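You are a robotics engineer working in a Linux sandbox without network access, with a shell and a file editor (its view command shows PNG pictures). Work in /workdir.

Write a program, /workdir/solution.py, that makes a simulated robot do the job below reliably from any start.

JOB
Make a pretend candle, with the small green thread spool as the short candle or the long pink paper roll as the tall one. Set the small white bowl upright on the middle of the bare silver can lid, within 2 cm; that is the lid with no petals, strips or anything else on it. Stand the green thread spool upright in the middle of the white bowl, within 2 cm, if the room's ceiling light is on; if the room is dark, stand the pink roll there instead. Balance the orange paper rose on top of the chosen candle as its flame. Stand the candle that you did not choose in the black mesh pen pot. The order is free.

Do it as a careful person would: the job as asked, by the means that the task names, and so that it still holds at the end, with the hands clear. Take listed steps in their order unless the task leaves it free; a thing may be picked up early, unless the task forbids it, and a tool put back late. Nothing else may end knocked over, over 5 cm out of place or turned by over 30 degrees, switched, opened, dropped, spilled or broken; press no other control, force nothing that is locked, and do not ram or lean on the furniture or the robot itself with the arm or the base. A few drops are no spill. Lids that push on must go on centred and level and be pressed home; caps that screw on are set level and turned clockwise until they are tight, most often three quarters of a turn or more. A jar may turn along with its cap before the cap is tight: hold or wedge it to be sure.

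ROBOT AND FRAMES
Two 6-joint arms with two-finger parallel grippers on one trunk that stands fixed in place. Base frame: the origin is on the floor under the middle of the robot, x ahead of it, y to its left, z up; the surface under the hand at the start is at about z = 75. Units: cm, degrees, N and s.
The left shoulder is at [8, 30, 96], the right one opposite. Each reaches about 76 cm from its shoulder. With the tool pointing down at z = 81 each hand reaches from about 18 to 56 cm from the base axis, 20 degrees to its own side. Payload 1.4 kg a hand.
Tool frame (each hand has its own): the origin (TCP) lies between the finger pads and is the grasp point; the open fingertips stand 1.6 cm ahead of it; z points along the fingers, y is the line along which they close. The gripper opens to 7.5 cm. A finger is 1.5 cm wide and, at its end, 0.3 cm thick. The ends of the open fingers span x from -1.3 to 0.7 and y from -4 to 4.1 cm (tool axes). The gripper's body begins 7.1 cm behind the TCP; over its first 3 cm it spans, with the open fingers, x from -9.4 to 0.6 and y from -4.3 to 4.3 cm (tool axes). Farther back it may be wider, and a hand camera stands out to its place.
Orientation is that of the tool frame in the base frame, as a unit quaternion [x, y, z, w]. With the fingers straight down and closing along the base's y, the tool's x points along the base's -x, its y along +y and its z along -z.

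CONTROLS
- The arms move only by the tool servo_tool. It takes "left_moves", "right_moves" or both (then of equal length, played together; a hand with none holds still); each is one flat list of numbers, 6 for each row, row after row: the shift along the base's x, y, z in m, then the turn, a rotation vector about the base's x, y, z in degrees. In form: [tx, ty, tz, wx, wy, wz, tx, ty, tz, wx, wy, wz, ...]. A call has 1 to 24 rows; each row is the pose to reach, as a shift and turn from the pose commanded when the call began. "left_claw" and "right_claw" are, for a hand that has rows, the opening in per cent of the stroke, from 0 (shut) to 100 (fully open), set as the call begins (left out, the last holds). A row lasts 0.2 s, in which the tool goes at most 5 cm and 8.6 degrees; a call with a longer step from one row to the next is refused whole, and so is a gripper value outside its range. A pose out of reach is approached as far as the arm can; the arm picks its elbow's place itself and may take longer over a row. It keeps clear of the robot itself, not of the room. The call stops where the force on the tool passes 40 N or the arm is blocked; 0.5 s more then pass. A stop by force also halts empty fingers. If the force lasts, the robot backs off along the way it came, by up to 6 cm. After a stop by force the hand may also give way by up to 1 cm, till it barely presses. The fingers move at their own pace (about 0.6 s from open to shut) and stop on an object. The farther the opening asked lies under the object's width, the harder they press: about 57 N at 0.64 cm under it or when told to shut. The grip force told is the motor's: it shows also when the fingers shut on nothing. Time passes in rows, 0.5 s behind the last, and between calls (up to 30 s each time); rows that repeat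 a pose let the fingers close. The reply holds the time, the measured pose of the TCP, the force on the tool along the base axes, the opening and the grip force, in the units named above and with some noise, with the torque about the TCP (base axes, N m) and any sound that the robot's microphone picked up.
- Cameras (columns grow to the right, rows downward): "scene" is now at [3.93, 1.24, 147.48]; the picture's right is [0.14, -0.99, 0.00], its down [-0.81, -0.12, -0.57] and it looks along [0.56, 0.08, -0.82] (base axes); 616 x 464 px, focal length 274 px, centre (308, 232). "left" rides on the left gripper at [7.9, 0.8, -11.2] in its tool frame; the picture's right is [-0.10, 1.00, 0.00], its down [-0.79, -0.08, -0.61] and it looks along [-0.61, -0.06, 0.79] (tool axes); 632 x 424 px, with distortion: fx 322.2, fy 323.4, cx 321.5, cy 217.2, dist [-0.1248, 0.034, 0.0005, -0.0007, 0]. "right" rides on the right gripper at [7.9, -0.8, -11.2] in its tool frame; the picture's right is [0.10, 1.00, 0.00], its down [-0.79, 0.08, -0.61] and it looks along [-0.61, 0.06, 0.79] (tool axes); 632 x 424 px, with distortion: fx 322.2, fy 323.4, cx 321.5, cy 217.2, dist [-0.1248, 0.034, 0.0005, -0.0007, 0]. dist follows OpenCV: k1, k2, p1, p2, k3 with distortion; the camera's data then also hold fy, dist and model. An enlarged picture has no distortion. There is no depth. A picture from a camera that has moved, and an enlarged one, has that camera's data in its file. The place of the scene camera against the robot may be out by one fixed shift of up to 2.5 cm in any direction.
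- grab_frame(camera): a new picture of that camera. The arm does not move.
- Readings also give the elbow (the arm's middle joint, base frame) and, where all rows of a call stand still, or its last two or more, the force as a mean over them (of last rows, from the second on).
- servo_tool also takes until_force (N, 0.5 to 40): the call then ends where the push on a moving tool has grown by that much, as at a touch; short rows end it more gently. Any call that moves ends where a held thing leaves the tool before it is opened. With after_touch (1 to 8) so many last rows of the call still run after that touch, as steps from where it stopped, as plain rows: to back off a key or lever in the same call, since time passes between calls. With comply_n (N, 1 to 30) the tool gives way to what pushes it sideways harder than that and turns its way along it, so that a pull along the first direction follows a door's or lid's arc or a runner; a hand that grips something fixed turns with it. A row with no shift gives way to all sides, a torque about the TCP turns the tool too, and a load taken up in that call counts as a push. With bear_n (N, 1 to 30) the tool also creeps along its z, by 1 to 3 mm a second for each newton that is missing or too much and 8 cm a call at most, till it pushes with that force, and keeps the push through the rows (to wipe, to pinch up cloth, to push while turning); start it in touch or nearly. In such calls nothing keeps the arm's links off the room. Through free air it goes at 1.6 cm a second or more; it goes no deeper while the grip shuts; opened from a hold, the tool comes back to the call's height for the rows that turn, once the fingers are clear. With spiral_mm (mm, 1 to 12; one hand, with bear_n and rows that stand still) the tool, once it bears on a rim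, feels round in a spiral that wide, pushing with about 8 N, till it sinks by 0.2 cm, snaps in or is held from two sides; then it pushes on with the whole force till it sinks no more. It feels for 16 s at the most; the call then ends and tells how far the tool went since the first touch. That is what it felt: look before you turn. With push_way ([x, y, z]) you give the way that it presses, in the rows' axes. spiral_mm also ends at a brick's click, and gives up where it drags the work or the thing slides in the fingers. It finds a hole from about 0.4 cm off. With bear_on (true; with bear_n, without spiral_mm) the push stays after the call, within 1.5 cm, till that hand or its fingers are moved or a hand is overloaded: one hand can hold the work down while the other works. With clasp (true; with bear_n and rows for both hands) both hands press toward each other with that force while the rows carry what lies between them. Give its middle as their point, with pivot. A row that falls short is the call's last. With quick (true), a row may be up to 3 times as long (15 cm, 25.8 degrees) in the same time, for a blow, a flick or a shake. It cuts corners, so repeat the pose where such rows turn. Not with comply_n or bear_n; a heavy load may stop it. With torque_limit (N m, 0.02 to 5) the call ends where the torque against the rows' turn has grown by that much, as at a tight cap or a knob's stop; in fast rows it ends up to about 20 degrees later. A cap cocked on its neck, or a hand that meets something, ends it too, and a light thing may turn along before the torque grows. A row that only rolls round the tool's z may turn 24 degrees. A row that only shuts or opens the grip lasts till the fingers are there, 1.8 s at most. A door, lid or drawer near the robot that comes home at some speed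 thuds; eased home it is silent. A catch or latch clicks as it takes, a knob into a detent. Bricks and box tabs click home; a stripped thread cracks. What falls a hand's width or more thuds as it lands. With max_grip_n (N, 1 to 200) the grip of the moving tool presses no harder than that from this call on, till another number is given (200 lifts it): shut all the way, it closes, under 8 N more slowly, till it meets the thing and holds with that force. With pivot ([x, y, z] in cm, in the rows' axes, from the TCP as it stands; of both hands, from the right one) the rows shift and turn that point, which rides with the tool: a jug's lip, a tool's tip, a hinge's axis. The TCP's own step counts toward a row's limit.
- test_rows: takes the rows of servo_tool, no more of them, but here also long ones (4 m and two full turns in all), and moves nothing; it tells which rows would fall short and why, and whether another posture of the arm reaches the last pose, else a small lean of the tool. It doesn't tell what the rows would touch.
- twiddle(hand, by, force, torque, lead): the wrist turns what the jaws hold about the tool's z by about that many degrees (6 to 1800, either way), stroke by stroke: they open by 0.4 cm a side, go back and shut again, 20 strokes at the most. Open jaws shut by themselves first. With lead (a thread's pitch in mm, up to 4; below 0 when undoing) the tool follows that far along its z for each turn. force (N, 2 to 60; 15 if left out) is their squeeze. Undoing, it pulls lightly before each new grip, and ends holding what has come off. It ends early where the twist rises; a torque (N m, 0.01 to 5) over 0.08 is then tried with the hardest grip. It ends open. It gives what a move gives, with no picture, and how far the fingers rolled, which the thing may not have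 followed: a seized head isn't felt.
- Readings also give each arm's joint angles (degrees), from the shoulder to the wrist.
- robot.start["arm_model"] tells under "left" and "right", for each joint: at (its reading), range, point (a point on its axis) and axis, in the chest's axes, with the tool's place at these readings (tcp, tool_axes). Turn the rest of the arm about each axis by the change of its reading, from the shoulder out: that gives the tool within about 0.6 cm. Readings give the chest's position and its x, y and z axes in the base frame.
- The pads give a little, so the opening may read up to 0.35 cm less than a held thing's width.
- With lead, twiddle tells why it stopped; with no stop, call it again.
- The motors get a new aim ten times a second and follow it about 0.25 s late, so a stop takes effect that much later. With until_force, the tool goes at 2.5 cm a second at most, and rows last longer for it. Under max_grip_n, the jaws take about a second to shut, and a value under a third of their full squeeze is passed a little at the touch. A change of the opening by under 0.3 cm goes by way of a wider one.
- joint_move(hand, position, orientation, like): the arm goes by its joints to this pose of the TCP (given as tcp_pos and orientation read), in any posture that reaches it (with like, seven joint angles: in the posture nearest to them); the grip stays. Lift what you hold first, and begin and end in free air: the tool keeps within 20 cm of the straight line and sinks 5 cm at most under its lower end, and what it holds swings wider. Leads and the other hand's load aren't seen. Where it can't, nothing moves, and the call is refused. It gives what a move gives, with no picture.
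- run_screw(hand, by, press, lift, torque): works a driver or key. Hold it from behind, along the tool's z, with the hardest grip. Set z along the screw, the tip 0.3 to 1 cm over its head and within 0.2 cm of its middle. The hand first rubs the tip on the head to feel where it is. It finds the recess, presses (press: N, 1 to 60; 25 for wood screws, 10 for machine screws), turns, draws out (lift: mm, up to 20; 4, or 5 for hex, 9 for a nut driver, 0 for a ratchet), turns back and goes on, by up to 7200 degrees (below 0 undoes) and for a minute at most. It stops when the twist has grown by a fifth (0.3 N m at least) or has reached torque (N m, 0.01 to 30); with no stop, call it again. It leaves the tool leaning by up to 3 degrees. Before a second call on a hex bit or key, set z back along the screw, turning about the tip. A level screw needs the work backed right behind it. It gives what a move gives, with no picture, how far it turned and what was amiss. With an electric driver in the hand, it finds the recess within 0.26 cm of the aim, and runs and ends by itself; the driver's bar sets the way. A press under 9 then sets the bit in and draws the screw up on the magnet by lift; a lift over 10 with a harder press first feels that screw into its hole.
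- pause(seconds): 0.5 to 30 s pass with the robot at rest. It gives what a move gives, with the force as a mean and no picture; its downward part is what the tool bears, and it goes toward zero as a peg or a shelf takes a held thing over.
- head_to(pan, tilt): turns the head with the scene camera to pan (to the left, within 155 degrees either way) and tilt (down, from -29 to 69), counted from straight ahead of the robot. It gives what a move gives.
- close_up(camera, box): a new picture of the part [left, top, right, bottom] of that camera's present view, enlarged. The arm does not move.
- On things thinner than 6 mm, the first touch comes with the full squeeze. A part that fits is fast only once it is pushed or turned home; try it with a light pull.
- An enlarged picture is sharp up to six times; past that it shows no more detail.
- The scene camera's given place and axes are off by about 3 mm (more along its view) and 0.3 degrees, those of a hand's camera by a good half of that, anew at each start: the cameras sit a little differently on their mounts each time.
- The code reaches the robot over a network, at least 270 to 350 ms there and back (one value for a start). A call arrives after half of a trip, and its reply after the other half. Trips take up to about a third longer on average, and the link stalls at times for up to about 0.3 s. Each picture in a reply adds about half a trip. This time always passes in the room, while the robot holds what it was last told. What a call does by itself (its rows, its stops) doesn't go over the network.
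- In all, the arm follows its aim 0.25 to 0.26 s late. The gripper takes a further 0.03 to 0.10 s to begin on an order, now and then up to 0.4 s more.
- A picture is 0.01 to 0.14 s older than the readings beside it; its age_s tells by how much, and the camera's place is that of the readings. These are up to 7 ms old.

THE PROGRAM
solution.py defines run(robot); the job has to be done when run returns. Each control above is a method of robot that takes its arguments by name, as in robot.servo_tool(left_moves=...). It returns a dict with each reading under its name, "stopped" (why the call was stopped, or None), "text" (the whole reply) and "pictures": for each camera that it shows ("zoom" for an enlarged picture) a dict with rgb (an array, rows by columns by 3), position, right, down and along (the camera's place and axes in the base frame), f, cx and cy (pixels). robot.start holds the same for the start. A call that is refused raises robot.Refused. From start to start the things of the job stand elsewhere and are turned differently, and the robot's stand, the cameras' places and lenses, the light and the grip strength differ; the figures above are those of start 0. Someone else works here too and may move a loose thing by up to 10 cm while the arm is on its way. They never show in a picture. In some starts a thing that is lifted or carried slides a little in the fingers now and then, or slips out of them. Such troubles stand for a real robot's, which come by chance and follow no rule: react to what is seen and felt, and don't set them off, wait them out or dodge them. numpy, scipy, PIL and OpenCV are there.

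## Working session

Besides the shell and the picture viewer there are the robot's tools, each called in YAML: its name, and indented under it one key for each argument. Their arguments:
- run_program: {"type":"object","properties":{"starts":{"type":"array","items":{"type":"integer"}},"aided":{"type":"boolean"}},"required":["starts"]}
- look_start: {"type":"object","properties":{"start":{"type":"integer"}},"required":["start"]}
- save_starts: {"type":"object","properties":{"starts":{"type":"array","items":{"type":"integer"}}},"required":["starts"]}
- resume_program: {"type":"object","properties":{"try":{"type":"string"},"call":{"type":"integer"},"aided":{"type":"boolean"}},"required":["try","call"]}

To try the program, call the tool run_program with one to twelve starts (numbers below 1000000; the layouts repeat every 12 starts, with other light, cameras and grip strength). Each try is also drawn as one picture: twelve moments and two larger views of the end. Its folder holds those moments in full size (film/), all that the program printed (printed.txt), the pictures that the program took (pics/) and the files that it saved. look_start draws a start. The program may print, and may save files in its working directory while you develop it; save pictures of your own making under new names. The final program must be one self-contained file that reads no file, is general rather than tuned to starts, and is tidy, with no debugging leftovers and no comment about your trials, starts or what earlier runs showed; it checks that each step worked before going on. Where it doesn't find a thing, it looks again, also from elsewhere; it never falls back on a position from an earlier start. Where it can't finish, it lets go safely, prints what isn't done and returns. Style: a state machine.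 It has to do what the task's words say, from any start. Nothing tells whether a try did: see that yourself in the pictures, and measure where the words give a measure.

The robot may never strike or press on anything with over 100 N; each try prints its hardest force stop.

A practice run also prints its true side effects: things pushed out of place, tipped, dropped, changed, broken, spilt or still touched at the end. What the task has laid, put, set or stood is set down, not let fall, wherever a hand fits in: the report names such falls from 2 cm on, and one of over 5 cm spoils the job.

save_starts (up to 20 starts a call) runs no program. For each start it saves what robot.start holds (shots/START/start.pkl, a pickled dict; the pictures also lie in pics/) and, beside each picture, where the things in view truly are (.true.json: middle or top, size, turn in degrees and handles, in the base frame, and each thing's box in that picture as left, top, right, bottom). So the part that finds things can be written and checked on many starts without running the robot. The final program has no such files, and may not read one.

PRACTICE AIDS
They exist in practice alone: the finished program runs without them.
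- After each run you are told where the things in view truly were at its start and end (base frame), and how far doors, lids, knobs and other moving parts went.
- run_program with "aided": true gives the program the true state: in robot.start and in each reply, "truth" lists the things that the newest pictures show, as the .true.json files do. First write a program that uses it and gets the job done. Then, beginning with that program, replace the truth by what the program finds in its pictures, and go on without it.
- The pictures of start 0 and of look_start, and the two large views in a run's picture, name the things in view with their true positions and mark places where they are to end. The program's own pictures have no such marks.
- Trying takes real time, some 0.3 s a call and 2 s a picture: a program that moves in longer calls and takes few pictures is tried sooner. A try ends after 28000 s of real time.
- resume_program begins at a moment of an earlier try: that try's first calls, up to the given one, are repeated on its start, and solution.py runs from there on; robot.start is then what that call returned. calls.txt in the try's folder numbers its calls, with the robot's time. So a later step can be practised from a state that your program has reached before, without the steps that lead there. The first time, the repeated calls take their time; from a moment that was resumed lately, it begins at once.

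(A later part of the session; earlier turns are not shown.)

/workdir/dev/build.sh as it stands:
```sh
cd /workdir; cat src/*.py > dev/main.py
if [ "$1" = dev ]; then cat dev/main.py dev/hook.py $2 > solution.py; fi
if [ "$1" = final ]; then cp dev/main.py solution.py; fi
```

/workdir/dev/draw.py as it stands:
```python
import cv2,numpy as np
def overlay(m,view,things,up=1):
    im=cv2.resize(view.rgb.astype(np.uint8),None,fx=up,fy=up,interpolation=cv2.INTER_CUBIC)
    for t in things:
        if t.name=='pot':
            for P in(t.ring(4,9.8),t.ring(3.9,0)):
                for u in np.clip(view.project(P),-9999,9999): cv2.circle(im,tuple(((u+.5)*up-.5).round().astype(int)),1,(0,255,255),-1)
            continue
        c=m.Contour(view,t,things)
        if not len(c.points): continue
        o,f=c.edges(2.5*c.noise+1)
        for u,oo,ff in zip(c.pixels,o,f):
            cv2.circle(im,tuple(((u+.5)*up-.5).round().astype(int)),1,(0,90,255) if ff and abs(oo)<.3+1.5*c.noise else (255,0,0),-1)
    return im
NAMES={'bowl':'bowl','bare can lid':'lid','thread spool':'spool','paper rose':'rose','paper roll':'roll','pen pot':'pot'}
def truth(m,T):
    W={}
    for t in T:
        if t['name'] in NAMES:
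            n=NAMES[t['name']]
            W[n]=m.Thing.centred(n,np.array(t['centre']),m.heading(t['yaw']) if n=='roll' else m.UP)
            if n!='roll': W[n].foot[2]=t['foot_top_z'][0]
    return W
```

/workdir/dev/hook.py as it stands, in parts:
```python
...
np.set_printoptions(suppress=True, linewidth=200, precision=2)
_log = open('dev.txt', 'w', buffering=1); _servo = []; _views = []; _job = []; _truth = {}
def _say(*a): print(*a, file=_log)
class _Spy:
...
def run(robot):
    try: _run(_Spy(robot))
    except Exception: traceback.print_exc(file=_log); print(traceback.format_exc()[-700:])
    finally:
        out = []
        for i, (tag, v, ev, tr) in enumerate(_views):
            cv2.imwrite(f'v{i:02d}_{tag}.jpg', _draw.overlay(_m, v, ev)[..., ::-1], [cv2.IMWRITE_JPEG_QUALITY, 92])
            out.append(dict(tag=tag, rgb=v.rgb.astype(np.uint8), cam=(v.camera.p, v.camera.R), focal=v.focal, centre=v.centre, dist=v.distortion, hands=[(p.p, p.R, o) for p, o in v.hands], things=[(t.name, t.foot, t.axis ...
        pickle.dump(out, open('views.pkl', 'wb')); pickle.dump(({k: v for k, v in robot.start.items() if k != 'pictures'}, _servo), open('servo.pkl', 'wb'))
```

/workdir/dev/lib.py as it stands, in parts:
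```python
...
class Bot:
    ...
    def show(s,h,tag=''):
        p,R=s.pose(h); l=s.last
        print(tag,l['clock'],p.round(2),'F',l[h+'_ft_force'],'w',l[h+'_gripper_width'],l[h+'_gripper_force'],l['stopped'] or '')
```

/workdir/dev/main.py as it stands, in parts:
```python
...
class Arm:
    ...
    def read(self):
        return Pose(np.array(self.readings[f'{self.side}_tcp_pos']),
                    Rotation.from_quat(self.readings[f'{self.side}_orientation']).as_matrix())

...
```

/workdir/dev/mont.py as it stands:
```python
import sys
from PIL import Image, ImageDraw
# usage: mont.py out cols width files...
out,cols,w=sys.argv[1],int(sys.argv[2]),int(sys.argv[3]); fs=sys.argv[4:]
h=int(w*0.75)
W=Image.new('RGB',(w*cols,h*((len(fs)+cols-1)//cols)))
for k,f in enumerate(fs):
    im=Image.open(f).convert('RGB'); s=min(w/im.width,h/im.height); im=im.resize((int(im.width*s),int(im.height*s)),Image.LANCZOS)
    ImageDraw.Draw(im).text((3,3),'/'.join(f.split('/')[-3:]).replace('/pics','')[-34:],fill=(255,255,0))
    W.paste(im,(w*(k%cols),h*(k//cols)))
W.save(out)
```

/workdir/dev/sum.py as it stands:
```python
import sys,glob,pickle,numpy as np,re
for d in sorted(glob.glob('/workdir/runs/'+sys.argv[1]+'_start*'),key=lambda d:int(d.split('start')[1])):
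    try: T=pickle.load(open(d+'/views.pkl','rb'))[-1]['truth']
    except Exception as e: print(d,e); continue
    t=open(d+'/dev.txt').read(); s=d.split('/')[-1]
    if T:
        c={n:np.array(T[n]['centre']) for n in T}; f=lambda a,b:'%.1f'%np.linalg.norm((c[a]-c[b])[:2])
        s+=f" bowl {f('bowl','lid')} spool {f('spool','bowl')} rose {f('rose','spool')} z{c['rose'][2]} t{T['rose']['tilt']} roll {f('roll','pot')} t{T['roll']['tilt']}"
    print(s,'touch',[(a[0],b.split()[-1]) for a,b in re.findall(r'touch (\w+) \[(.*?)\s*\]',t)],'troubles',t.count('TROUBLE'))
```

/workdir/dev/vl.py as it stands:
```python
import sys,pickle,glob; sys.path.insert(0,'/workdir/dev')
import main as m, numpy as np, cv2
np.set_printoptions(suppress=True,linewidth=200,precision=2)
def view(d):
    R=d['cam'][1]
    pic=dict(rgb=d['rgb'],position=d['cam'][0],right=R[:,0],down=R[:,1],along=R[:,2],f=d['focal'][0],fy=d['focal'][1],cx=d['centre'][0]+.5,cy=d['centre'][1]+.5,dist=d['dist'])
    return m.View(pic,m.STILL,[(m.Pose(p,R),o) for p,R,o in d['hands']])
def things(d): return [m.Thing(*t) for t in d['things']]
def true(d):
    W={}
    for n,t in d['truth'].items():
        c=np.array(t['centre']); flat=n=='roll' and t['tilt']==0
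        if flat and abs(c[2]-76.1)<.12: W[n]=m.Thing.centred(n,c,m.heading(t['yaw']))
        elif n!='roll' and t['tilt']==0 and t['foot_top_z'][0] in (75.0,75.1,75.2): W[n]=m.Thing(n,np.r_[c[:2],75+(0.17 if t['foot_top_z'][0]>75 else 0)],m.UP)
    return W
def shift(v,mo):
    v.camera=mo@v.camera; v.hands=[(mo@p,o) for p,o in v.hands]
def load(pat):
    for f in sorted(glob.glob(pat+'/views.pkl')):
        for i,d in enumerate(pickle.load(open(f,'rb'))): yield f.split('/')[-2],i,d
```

run_program:
  starts: [13,14,15,16,17,18,19,20,21,22,23,25]
  aided: true

```text
start 13: the program ran to its end; ended at 314 s after 167 calls; force stops 0; side effects: none; picture: runs/013_start13/film.png
truly, at the start (base frame, cm): bowl middle [48.0, 34.3, 76.9], turned 71.0 degrees; bare can lid middle [50.0, 6.0, 75.1], turned 91.0 degrees; thread spool middle [45.7, 24.2, 77.1], turned -104.0 degrees; bead bowl top [48.0, 34.3, 75.7], turned 71.0 degrees; paper rose middle [50.7, -13.0, 76.2], turned 54.0 degrees; paper roll middle [34.5, -5.4, 76.1], turned 102.0 degrees; pen pot middle [45.5, -30.2, 79.9], turned -42.0 degrees; water bowl middle [39.0, 56.0, 77.8], turned -90.0 degrees; paper sheet middle [67.0, -27.0, 75.1]; glue gun middle [72.1, 40.4, 83.8], turned 10.0 degrees; battery pack middle [70.0, 40.0, 76.1], turned 10.0 degrees; sponge middle [57.5, 60.0, 76.6]; paper scrap middle [72.4, 15.0, 79.0]; paper sheet middle [68.3, -9.9, 75.0]; wiping cloth middle [74.9, 20.3, 75.1]; can lid with two petals middle [76.0, -16.9, 79.1], turned -90.0 degrees
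truly, at the end (base frame, cm): bowl middle [50.4, 6.1, 77.0], turned -3.0 degrees; bare can lid middle [50.0, 6.0, 75.1], turned 91.0 degrees; thread spool middle [50.8, 5.8, 78.0], turned -114.0 degrees; bead bowl top [50.4, 6.1, 75.9], turned -3.0 degrees; paper rose middle [50.9, 6.0, 81.3], turned 61.0 degrees; paper roll middle [45.8, -30.0, 85.6], turned -23.0 degrees; pen pot middle [45.5, -30.2, 79.9], turned -42.0 degrees; water bowl middle [39.0, 56.0, 77.8], turned -90.0 degrees; hot glue stick middle [63.1, 38.8, 88.4], slid to 0.0 (shut 0.0, open 4.4); sponge middle [57.5, 60.0, 76.6]
truly, parts that move: hot glue stick slides from 0 (shut) to 44 (open) mm: 0 at the start, 0 to 0 on the way, 0 at the end; glue gun switch slides from 0 (shut) to 12 (open) mm: 0 at the start, 0 to 0 on the way, 0 at the end
The room is lit, so the spool is the candle.
Moving the bowl to the lid with the left hand.
Moving the spool to the bowl with the left hand.
Moving the rose to the spool with the right hand.
Moving the roll to the pot with the right hand.
The candle is made and the spare one stands in the pen pot.

start 14: the program ran to its end; ended at 332 s after 180 calls; force stops 0; side effects: none; picture: runs/013_start14/film.png
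truly, at the start (base frame, cm): bowl middle [54.5, 8.5, 76.9], turned 9.0 degrees; bare can lid middle [49.1, -4.3, 75.1], turned 26.0 degrees; thread spool middle [44.6, 15.0, 77.1], turned -62.0 degrees; bead bowl top [54.5, 8.5, 75.7], turned 9.0 degrees; paper rose middle [48.5, -19.8, 76.2], turned -83.0 degrees; paper roll middle [32.2, -6.0, 76.1], turned 80.0 degrees; pen pot middle [45.2, -37.1, 79.9], turned 23.0 degrees; water bowl middle [44.0, 51.0, 77.8], turned -90.0 degrees; paper sheet middle [72.0, -32.0, 75.1]; glue gun middle [77.1, 35.4, 83.8], turned 10.0 degrees; sponge middle [62.5, 55.0, 76.6]; battery pack middle [75.0, 35.0, 76.1], turned 10.0 degrees; paper sheet middle [73.3, -14.9, 75.0]; can lid with two petals middle [81.0, -21.9, 79.1], turned -90.0 degrees; paper scrap middle [77.4, 10.0, 79.0]; ruler middle [83.5, -30.4, 79.1], turned -121.0 degrees
truly, at the end (base frame, cm): bowl middle [49.6, -4.3, 77.0], turned 8.0 degrees; bare can lid middle [49.1, -4.3, 75.1], turned 26.0 degrees; thread spool middle [50.2, -4.6, 78.0], turned -72.0 degrees; bead bowl top [49.6, -4.3, 75.9], turned 8.0 degrees; paper rose middle [50.2, -4.5, 81.3], turned -93.0 degrees; paper roll middle [44.7, -36.4, 85.6], turned 39.0 degrees; pen pot middle [45.2, -37.1, 79.9], turned 23.0 degrees; water bowl middle [44.0, 51.0, 77.8], turned -90.0 degrees
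truly, parts that move: hot glue stick slides from 0 (shut) to 44 (open) mm: 0 at the start, 0 to 0 on the way, 0 at the end; glue gun switch slides from 0 (shut) to 12 (open) mm: 0 at the start, 0 to 0 on the way, 0 at the end
The room is lit, so the spool is the candle.
Moving the bowl to the lid with the left hand.
Moving the spool to the bowl with the left hand.
Moving the rose to the spool with the right hand.
Moving the roll to the pot with the right hand.
The candle is made and the spare one stands in the pen pot.

start 15: the program ran to its end; ended at 291 s after 158 calls; force stops 0; side effects: none; picture: runs/013_start15/film.png
truly, at the start (base frame, cm): bowl middle [43.0, 25.5, 76.9], turned -94.0 degrees; bare can lid middle [43.6, 12.1, 75.1], turned -13.0 degrees; thread spool middle [33.9, 25.5, 77.1], turned 137.0 degrees; bead bowl top [43.0, 25.5, 75.7], turned -94.0 degrees; paper rose middle [47.1, -10.2, 76.2], turned 17.0 degrees; paper roll middle [35.0, -6.0, 76.1], turned -90.0 degrees; pen pot middle [50.7, -22.6, 79.9], turned 107.0 degrees; water bowl middle [39.0, 56.0, 77.8], turned -90.0 degrees; paper sheet middle [67.0, -27.0, 75.1]; glue gun middle [72.1, 40.4, 83.8], turned 10.0 degrees; battery pack middle [70.0, 40.0, 76.1], turned 10.0 degrees; sponge middle [57.5, 60.0, 76.6]; paper scrap middle [72.4, 15.0, 79.0]; paper sheet middle [68.3, -9.9, 75.0]; wiping cloth middle [74.9, 20.3, 75.1]; paper scrap middle [74.2, 12.5, 79.0]
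truly, at the end (base frame, cm): bowl middle [43.8, 12.3, 77.0], turned -104.0 degrees; bare can lid middle [43.6, 12.1, 75.1], turned -13.0 degrees; thread spool middle [44.1, 12.1, 78.0], turned 147.0 degrees; bead bowl top [43.8, 12.3, 75.9], turned -104.0 degrees; paper rose middle [43.9, 12.1, 81.3], turned 67.0 degrees; paper roll middle [50.1, -21.8, 85.6], turned 70.0 degrees; pen pot middle [50.7, -22.6, 79.9], turned 107.0 degrees; water bowl middle [39.0, 56.0, 77.8], turned -90.0 degrees; hot glue stick middle [63.1, 38.8, 88.4], slid to 0.0 (shut 0.0, open 4.4); sponge middle [57.5, 60.0, 76.6]
truly, parts that move: hot glue stick slides from 0 (shut) to 44 (open) mm: 0 at the start, 0 to 0 on the way, 0 at the end
The room is lit, so the spool is the candle.
Moving the bowl to the lid with the left hand.
Moving the spool to the bowl with the left hand.
Moving the rose to the spool with the left hand.
Moving the roll to the pot with the right hand.
The candle is made and the spare one stands in the pen pot.

start 16: the simulator could not run this start; take another

start 17: the program ran to its end; ended at 335 s after 182 calls; force stops 0; side effects: none; picture: runs/013_start17/film.png
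truly, at the start (base frame, cm): bowl middle [39.5, 27.9, 76.9], turned -24.0 degrees; bare can lid middle [48.3, 7.7, 75.1], turned 164.0 degrees; thread spool middle [27.4, 22.7, 77.1], turned 7.0 degrees; bead bowl top [39.5, 27.9, 75.7], turned -24.0 degrees; paper rose middle [50.8, -7.8, 76.2], turned 101.0 degrees; paper roll middle [35.8, -16.5, 76.1], turned 99.0 degrees; pen pot middle [45.4, -21.9, 79.9], turned 62.0 degrees; water bowl middle [39.0, 56.0, 77.8], turned -90.0 degrees; paper sheet middle [67.0, -27.0, 75.1]; glue gun middle [72.1, 40.4, 83.8], turned 10.0 degrees; battery pack middle [70.0, 40.0, 76.1], turned 10.0 degrees; sponge middle [57.5, 60.0, 76.6]; paper scrap middle [72.4, 15.0, 79.0]; paper sheet middle [68.3, -9.9, 75.0]; wiping cloth middle [74.9, 20.3, 75.1]; can lid with two petals middle [76.0, -16.9, 79.1], turned -90.0 degrees
truly, at the end (base frame, cm): bowl middle [48.6, 7.6, 77.0], turned -59.0 degrees; bare can lid middle [48.3, 7.7, 75.1], turned 164.0 degrees; thread spool middle [49.1, 7.7, 78.0], turned -4.0 degrees; bead bowl top [48.6, 7.6, 75.9], turned -59.0 degrees; paper rose middle [49.0, 7.4, 81.3], turned 122.0 degrees; paper roll middle [47.9, -16.6, 85.6], turned 13.0 degrees; pen pot middle [48.3, -16.8, 79.9], turned 62.0 degrees; water bowl middle [39.0, 56.0, 77.8], turned -90.0 degrees; hot glue stick middle [63.1, 38.8, 88.4], slid to 0.0 (shut 0.0, open 4.4); sponge middle [57.5, 60.0, 76.6]
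truly, parts that move: hot glue stick slides from 0 (shut) to 44 (open) mm: 0 at the start, 0 to 0 on the way, 0 at the end; glue gun switch slides from 0 (shut) to 12 (open) mm: 0 at the start, 0 to 0 on the way, 0 at the end
The room is lit, so the spool is the candle.
Moving the bowl to the lid with the left hand.
Moving the spool to the bowl with the right hand.
Moving the rose to the spool with the right hand.
Moving the roll to the pot with the right hand.
Trouble while in AIM: the pot is not where it was
The candle is made and the spare one stands in the pen pot.

start 18: the simulator could not run this start; take another

start 19: the simulator could not run this start; take another

start 20: the simulator could not run this start; take another

start 21: the program ran to its end; ended at 312 s after 172 calls; force stops 0; side effects: none; picture: runs/013_start21/film.png
truly, at the start (base frame, cm): bowl middle [46.5, 16.2, 76.9], turned -21.0 degrees; bare can lid middle [35.6, 1.4, 75.1], turned 127.0 degrees; thread spool middle [26.5, 16.8, 77.1], turned -121.0 degrees; bead bowl top [46.5, 16.2, 75.7], turned -21.0 degrees; paper rose middle [49.3, -5.5, 76.2], turned 56.0 degrees; paper roll middle [36.7, -25.6, 76.1], turned -47.0 degrees; pen pot middle [45.1, -43.1, 79.9], turned -116.0 degrees; hot glue stick middle [63.1, 33.8, 88.4], slid to 0.0 (shut 0.0, open 4.4); water bowl middle [39.0, 51.0, 77.8], turned -90.0 degrees; paper sheet middle [67.0, -32.0, 75.1]; glue gun middle [72.1, 35.4, 83.8], turned 10.0 degrees; sponge middle [57.5, 55.0, 76.6]; battery pack middle [70.0, 35.0, 76.1], turned 10.0 degrees; paper sheet middle [68.3, -14.9, 75.0]; can lid with two petals middle [76.0, -21.9, 79.1], turned -90.0 degrees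; paper scrap middle [72.4, 10.0, 79.0]
truly, at the end (base frame, cm): bowl middle [35.4, 1.6, 77.0], turned -74.0 degrees; bare can lid middle [35.6, 1.4, 75.1], turned 127.0 degrees; bead bowl top [35.4, 1.6, 75.9], turned -74.0 degrees; paper rose middle [35.6, 1.6, 81.3], turned 64.0 degrees; paper roll middle [45.6, -43.1, 85.6], turned 17.0 degrees; pen pot middle [45.1, -43.1, 79.9], turned -116.0 degrees; water bowl middle [39.0, 51.0, 77.8], turned -90.0 degrees; sponge middle [57.5, 55.0, 76.6]
truly, parts that move: hot glue stick slides from 0 (shut) to 44 (open) mm: 0 at the start, 0 to 0 on the way, 0 at the end; glue gun switch slides from 0 (shut) to 12 (open) mm: 0 at the start, 0 to 0 on the way, 0 at the end
The room is lit, so the spool is the candle.
Moving the bowl to the lid with the left hand.
Moving the spool to the bowl with the right hand.
Moving the rose to the spool with the right hand.
Moving the roll to the pot with the right hand.
The candle is made and the spare one stands in the pen pot.

start 22: the simulator could not run this start; take another

start 23: the simulator could not run this start; take another

start 25: the simulator could not run this start; take another
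```

```bash
cd /workdir; ls -d runs/013*; for s in 16 18 22 25; do echo == $s; ls runs/013_start$s | head -8; tail -3 runs/013_start$s/calls.txt | cut -c1-200; tail -3 runs/013_start$s/dev.txt | cut -c1-200; done; free -g; nproc; df -h /workdir | tail -1; du -sh runs; python3 dev/sum.py 013
```

```text
runs/013_start13
runs/013_start14
runs/013_start15
runs/013_start16
runs/013_start17
runs/013_start18
runs/013_start19
runs/013_start20
runs/013_start21
runs/013_start22
runs/013_start23
runs/013_start25
== 16
dev.txt
pics
printed.txt
solution.py
    #141 r 23 [  7.38 -20.61  27.13] [ 56. -71.   8.] -> [ 42.03 -23.92 108.55] F [ 4. -1.  2.] w 2.08  
    #142 r 4 [-0.21 -0.28 -6.58] [-1. -1. -0.] -> [ 41.71 -24.19 102.42] F [-0. -1.  3.] w 2.08  
AIM #142 t=248.4
== 18
dev.txt
pics
printed.txt
solution.py
  plan rose spool left 12.1 [ 35.87 -22.48  77.08] [-0.22 -0.6  -0.77]
APPROACH #111 t=178.7
    #112 l 1 [0. 0. 0.] [0. 0. 0.] -> [ 26.7   43.86 101.15] F [1. 0. 0.] w 7.51  
== 22
dev.txt
pics
printed.txt
solution.py
  look 32 err [-0.63 -1.25 -0.06] [-0.3  1.7  2.1] {'lid': 1.0, 'roll': 0.98, 'bowl': 1.0, 'spool': 1.0, 'rose': 0.93} 
  confirm True roll[-1.23 -0.77  0.  ]t90/0 
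    #141 r 4 [-0.51 -0.23 -3.94] [-3. -0.  0.] -> [ 35.84 -11.26  80.44] F [-5. -3.  3.] w 4.67  
== 25
dev.txt
pics
printed.txt
solution.py
    #107 r 1 [ 0.01 -0.04 -0.25] [0. 0. 0.] -> [51.14  5.51 83.2 ] F [-1.  0.  0.] w 5.44  
    #108 r 1 [ 0.05  0.06 -0.25] [0. 0. 0.] -> [51.21  5.63 83.23] F [-0. -0. -0.] w 5.44  
    #109 r 1 [ 0.01 -0.01 -0.25] [0. 0. 0.] -> [51.35  5.7  83.28] F [ 1.  2. -0.] w 5.44  
               total        used        free      shared  buff/cache   available
Mem:               3           0           3           0           0           3
Swap:              0           0           0
2
/dev/vda        252G  2.8G   79G   4% /
1.3G	runs
013_start13 bowl 0.4 spool 0.5 rose 0.2 z81.3 t0 roll 0.4 t90 touch [('F', '-0.08'), ('T', '0.01'), ('T', '-0.04'), ('T', '-0.54')] troubles 0
013_start14 bowl 0.5 spool 0.7 rose 0.1 z81.3 t0 roll 0.9 t90 touch [('T', '0.21'), ('T', '-0.02'), ('T', '-0.02'), ('T', '-0.89')] troubles 0
013_start15 bowl 0.3 spool 0.4 rose 0.2 z81.3 t0 roll 1.0 t90 touch [('T', '-0.05'), ('T', '-0.02'), ('F', '-0.15'), ('T', '-1.44')] troubles 0
/workdir/runs/013_start16 [Errno 2] No such file or directory: '/workdir/runs/013_start16/views.pkl'
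013_start17 bowl 0.3 spool 0.5 rose 0.3 z81.3 t0 roll 0.4 t90 touch [('F', '-0.1'), ('T', '0.27'), ('F', '-0.17'), ('T', '-0.44')] troubles 1
/workdir/runs/013_start18 [Errno 2] No such file or directory: '/workdir/runs/013_start18/views.pkl'
/workdir/runs/013_start19 [Errno 2] No such file or directory: '/workdir/runs/013_start19/views.pkl'
/workdir/runs/013_start20 [Errno 2] No such file or directory: '/workdir/runs/013_start20/views.pkl'
013_start21 bowl 0.3 spool 0.4 rose 0.2 z81.3 t0 roll 0.5 t90 touch [('F', '-0.07'), ('T', '-0.02'), ('F', '-0.09'), ('T', '0.03')] troubles 0
/workdir/runs/013_start22 [Errno 2] No such file or directory: '/workdir/runs/013_start22/views.pkl'
/workdir/runs/013_start23 [Errno 2] No such file or directory: '/workdir/runs/013_start23/views.pkl'
/workdir/runs/013_start25 [Errno 2] No such file or directory: '/workdir/runs/013_start25/views.pkl'tail: cannot open 'runs/013_start16/calls.txt' for reading: No such file or directory
tail: cannot open 'runs/013_start18/calls.txt' for reading: No such file or directory
tail: cannot open 'runs/013_start22/calls.txt' for reading: No such file or directory
tail: cannot open 'runs/013_start25/calls.txt' for reading: No such file or directory
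```

```bash
cd /workdir; dmesg 2>/dev/null | grep -i -E 'oom|killed' | tail -5
python3 - <<'E'
p='dev/hook.py'; s=open(p).read()
s=s.replace("_views = []; _job","_job")
s=s.replace("def _say(*a)","""class _Views:
    def __init__(s): s.n = 0; s.f = open('views.pkl', 'wb')
    def __len__(s): return s.n
    def append(s, item):
        tag, v, ev, tr = item
        pickle.dump(dict(tag=tag, jpg=cv2.imencode('.png', v.rgb.astype(np.uint8))[1], cam=(v.camera.p, v.camera.R), focal=v.focal, centre=v.centre, dist=v.distortion, hands=[(p.p, p.R, o) for p, o in v.hands], things=[(t.name, t.foot, t.axis) for t in ev], truth=tr), s.f); s.f.flush(); s.n += 1
    def extend(s, items):
        for i in items: s.append(i)
_views = _Views()
def _say(*a)""")
s=s[:s.index("        out = []\n")]+"""        import resource; _say('MAXRSS MB', resource.getrusage(resource.RUSAGE_SELF).ru_maxrss // 1024, 'cpu', round(_time.process_time()))
        pickle.dump(_truth, open('truth.pkl', 'wb')); pickle.dump(({k: v for k, v in robot.start.items() if k != 'pictures'}, _servo), open('servo.pkl', 'wb'))
"""
open(p,'w').write(s)
p='dev/vl.py'; s=open(p).read()
s=s[:s.index("def load(pat)")]+'''def load(pat):
    for f in sorted(glob.glob(pat+'/views.pkl')):
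        with open(f,'rb') as h:
            i=0
            while True:
                try: d=pickle.load(h)
                except Exception: break
                for e in (d if isinstance(d,list) else [d]):
                    if 'jpg' in e: e['rgb']=cv2.imdecode(e['jpg'],1)
                    yield f.split('/')[-2],i,e; i+=1
'''
open(p,'w').write(s)
open('dev/show.py','w').write('''# show.py RUN i j k ... -> /tmp/m.png
from vl import *
import draw,subprocess
want=[int(a) for a in sys.argv[2:]]; fs={}
for r,i,d in load('/workdir/runs/'+sys.argv[1]):
    if i in want:
        fs[i]=f'/tmp/v{i:02d}.jpg'; cv2.imwrite(fs[i],draw.overlay(m,view(d),things(d))[...,::-1])
subprocess.run(['python3','/workdir/dev/mont.py','/tmp/m.png',str(min(len(fs),2 if len(fs)<5 else 3)),'632' if len(fs)<5 else '500',*[fs[i] for i in want if i in fs]])
''')
p='dev/sum.py'; s=open(p).read()
s=s.replace("T=pickle.load(open(d+'/views.pkl','rb'))[-1]['truth']","T=pickle.load(open(d+'/truth.pkl','rb'))").replace("'troubles',t.count('TROUBLE'))","'troubles',t.count('TROUBLE'),t.splitlines()[-1] if 'MAXRSS' in t else '')")
open(p,'w').write(s)
E
grep -v '^    #' runs/013_start17/dev.txt | cut -c1-240 | tail -24;  grep -v '^    #' runs/012_start7/dev.txt | cut -c1-240 | tail -22
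```

```text
APPROACH #128 t=223.8
  look 28 err [ 1.05 -0.25 -0.29] [ 0.7  0.3 -1.4] {'lid': 1.0, 'roll': 1.0, 'bowl': 1.0, 'rose': 0.7} 
  confirm True roll[1.31 0.06 0.  ]t90/0 
  look 29 err [ 1.02 -0.19 -0.43] [ 0.7  0.1 -1.7] {'lid': 0.89, 'roll': 1.0, 'bowl': 1.0, 'spool': 0.94, 'rose': 1.0} 
  confirm True roll[1.29 0.07 0.  ]t90/0 
GRASP #137 t=252.1
  look 30 err [ 1.07 -0.02 -0.38] [-0.2 -0.4 -1.7] {'lid': 0.8, 'bowl': 1.0, 'spool': 1.0, 'rose': 1.0, 'roll': 1.0} ('hold', array([ 5.64, -0.21,  2.29]), array([-0.99, -0.01, -0.17]), 'roll[ 1.34  0.28 -0.07]t91/0')
CARRY #142 t=258.9
AIM #147 t=275.7
  confirm True pot[0.95 0.05 0.  ]t0/0 roll[ 1.71 -0.26 -0.56]t2/92
  TROUBLE aim the pot is not where it was
RECOVER #148 t=275.7
  look 32 err [ 1.02 -0.19 -0.43] [ 0.7  0.1 -1.7] {'roll': 1.0} ('hold', array([ 5.35, -0.17,  2.7 ]), array([-0.98, -0.01, -0.18]), 'roll[ 1.95 -0.25 -0.37]t2/92')
  update 33 lost [] missing [] pot[0.95 0.05 0.  ]t0/0 lid[ 1.32  0.07 -0.  ]t0/0 bowl[ 1.26 -0.01  0.  ]t0/0 spool[ 1.37 -0.02 -0.  ]t0/0 rose[1.33 0.11 0.05]t0/0
CARRY #151 t=275.7
AIM #152 t=286.6
  confirm True pot[0.95 0.05 0.  ]t0/0 roll[ 1.69 -0.19 -0.39]t2/89
  confirm True pot[0.95 0.05 0.  ]t0/0 roll[ 1.72 -0.22 -0.34]t1/90
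SET_DOWN #156 t=291.3
  touch True [ 0.08 -0.01 -0.44]
RELEASE #173 t=317.6
SURVEY #175 t=322.6
  update 38 lost [] missing [] pot[0.95 0.05 0.  ]t0/0 lid[ 1.34  0.08 -0.  ]t0/0 bowl[ 1.25 -0.    0.  ]t0/0 spool[ 1.37 -0.02 -0.  ]t0/0 rose[1.29 0.04 0.05]t0/0 roll[ 1.21  0.08 -0.  ]t0/90
DECIDE #182 t=331.4
RELEASE #276 t=473.6
SURVEY #279 t=479.2
  update 62 lost [] missing [] pot[-0.7 -1.6  0. ]t0/0 lid[ 1.42 -2.1  -0.  ]t0/0 roll[-0.4  -1.54  0.  ]t90/0 rose[-0.15 -1.73  0.  ]t0/0 spool[-0.29 -1.49  0.  ]t0/0 bowl[-0.23 -1.52 -0.  ]t0/0
DECIDE #287 t=489.7
  plan roll pot right 3.3 [ 37.06 -23.63  77.25] [-0.33 -0.1  -0.94]
APPROACH #287 t=489.7
  look 65 err [ 0.05 -1.63  0.23] [1.5 2.6 3. ] {'lid': 0.07, 'roll': 0.81, 'spool': 0.88, 'bowl': 1.0} 
  confirm True roll[-0.37 -1.53  0.  ]t90/0 
  look 66 err [ 0.07 -1.74  0.26] [1.4 3.3 3. ] {'lid': 0.05, 'roll': 0.98, 'spool': 0.96, 'bowl': 1.0} 
  confirm True roll[-0.39 -1.54  0.  ]t90/0 
GRASP #293 t=509.1
  look 67 err [ 0.03 -1.71  0.23] [1.1 3.3 3. ] {'lid': 0.07, 'spool': 0.97, 'bowl': 1.0, 'roll': 0.96} ('hold', array([ 2.29, -0.22,  2.26]), array([ 0.94, -0.  ,  0.34]), 'roll[-0.33 -1.53 -0.17]t90/1')
CARRY #298 t=515.6
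AIM #302 t=526.0
  confirm True pot[-0.45 -1.35  0.  ]t0/0 roll[-0.95 -1.34  1.29]t2/91
  confirm True pot[-0.45 -1.35  0.  ]t0/0 roll[-1.   -1.37  1.24]t0/93
SET_DOWN #306 t=529.1
  touch True [ 0.17 -0.06  1.03]
RELEASE #318 t=542.0
SURVEY #320 t=545.9
  update 70 lost [] missing [] pot[-0.45 -1.35  0.  ]t0/0 lid[ 1.42 -2.1  -0.  ]t0/0 rose[-0.15 -1.74  0.  ]t0/0 spool[-0.23 -1.51  0.  ]t0/0 bowl[-0.22 -1.51 -0.  ]t0/0 roll[-0.6  -1.43  0.  ]t1/90
DECIDE #328 t=553.6
```

```bash
cd /workdir; cat > /tmp/t.py <<'E'
import sys; sys.path.insert(0,'/workdir/dev')
from vl import *
for run in ('012_start7','013_start17'):
  prev=None
  for r,i,d in load('/workdir/runs/'+run):
    c=d['truth'].get('pot',{}).get('centre')
    if c!=prev: print(r,i,d['tag'],c)
    prev=c
E
python3 /tmp/t.py; grep -n -E 'GRASP|CARRY|AIM|APPROACH|look|SURVEY' runs/012_start7/dev.txt | cut -c1-40 | sed -n '38,75p' | tr '\n' ';'; grep -A8 'GRASP #137' runs/013_start17/dev.txt | cut -c1-150;  grep -A8 'CARRY #142' runs/013_start17/dev.txt | cut -c1-150; grep -h -o 'SOUND.*' runs/01[0-3]*/dev.txt | sort | uniq -c
```

```text
012_start7 0 survey [44.7, -48.4, 79.9]
013_start17 0 survey [45.4, -21.9, 79.9]
013_start17 28 look [48.3, -16.8, 79.9]
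167:  look 34 err [ 0.04 -1.12 -0.41] [1;170:GRASP #131 t=242.6;175:  look 35 err [ 2.44 -2.49 -0.52] [ ;176:CARRY #136 t=249.5;180:AIM #139 t=257.4;181:  look 36 err [ 2.34 -2.53 -0.46] [ ;186:  look 37 err [ 2.24 -2.7  -0.53] [ ;201:SURVEY #154 t=277.4;208:APPROACH #162 t=287.4;213:  look 41 err [ 0.89 -0.79 -0.47] [ ;217:  look 42 err [ 0.14 -1.04 -0.42] [1;220:GRASP #171 t=314.0;225:  look 43 err [ 2.38 -2.53 -0.52] [ ;226:CARRY #176 t=321.0;229:AIM #178 t=327.0;230:  look 44 err [ 2.35 -2.56 -0.43] [ ;235:  look 45 err [ 2.32 -2.58 -0.49] [ ;251:SURVEY #194 t=345.5;258:APPROACH #202 t=355.8;263:  look 49 err [ 0.13 -1.25 -0.56] [1;267:  look 50 err [-0.03 -1.08 -0.32] [2;270:GRASP #211 t=380.0;277:  look 51 err [ 1.78 -2.17 -0.55] [ ;278:CARRY #218 t=388.3;280:AIM #219 t=390.8;281:  look 52 err [ 1.9  -2.41 -0.78] [ ;284:  look 53 err [ 1.62 -2.26 -0.56] [ ;301:SURVEY #234 t=408.3;308:APPROACH #242 t=418.3;313:  look 57 err [-0.18 -1.07 -0.4 ] [2;317:  look 58 err [-0.12 -1.07 -0.31] [2;320:GRASP #251 t=443.1;326:  look 59 err [ 1.41 -1.73 -0.39] [3;327:CARRY #257 t=450.4;330:AIM #259 t=455.2;331:  look 60 err [ 1.6  -1.8  -0.13] [ ;337:  look 61 err [ 1.74 -1.95 -0.45] [ ;356:SURVEY #279 t=479.2;GRASP #137 t=252.1
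    #138 r 2 [-0.05 -0.28 -1.64] [ 0.  0. -0.] -> [ 35.09 -10.19  77.63] F [-1.  1.  2.] w 4.65  
    #139 r 1 [0. 0. 0.] [0. 0. 0.] -> [ 35.16 -10.38  77.58] F [-1. -1. -0.] w 2.07  
    #140 r 4 [0.  0.  3.5] [-0.  0.  0.] -> [ 34.74 -10.84  79.84] F [ 0.  1. -2.] w 2.07  
    #141 r 2 [0.42 0.46 1.24] [ 1. -1.  0.] -> [ 35.09 -10.34  81.07] F [ 1. -1. -1.] w 2.07  
  look 30 err [ 1.07 -0.02 -0.38] [-0.2 -0.4 -1.7] {'lid': 0.8, 'bowl': 1.0, 'spool': 1.0, 'rose': 1.0, 'roll': 1.0} ('hold', array([ 5.64, -0.21,  2.
CARRY #142 t=258.9
    #143 r 6 [ 0.  0. 10.] [0. 0. 0.] -> [ 35.17 -10.44  91.24] F [ 1. -0. -3.] w 2.07  
    #144 r 24 [  9.95 -10.38  25.16] [ 79. -39. -54.] -> [ 45.4  -20.51 116.45] F [2. 1. 0.] w 2.07  
CARRY #142 t=258.9
    #143 r 6 [ 0.  0. 10.] [0. 0. 0.] -> [ 35.17 -10.44  91.24] F [ 1. -0. -3.] w 2.07  
    #144 r 24 [  9.95 -10.38  25.16] [ 79. -39. -54.] -> [ 45.4  -20.51 116.45] F [2. 1. 0.] w 2.07  
    #145 r 3 [-0.95 -1.57  3.42] [ 5. -6. -2.] -> [ 44.61 -22.11 119.99] F [5. 2. 4.] w 2.07  
    #146 r 1 [-0.44 -0.29 -0.17] [2. 1. 3.] -> [ 44.16 -22.38 119.99] F [ 1.  1. -0.] w 2.07  
    #147 r 9 [  0.01  -0.02 -15.17] [-0.  0.  0.] -> [ 44.   -22.46 105.18] F [-1. -1.  1.] w 2.07  
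AIM #147 t=275.7
  confirm True pot[0.95 0.05 0.  ]t0/0 roll[ 1.71 -0.26 -0.56]t2/92
  TROUBLE aim the pot is not where it was
```

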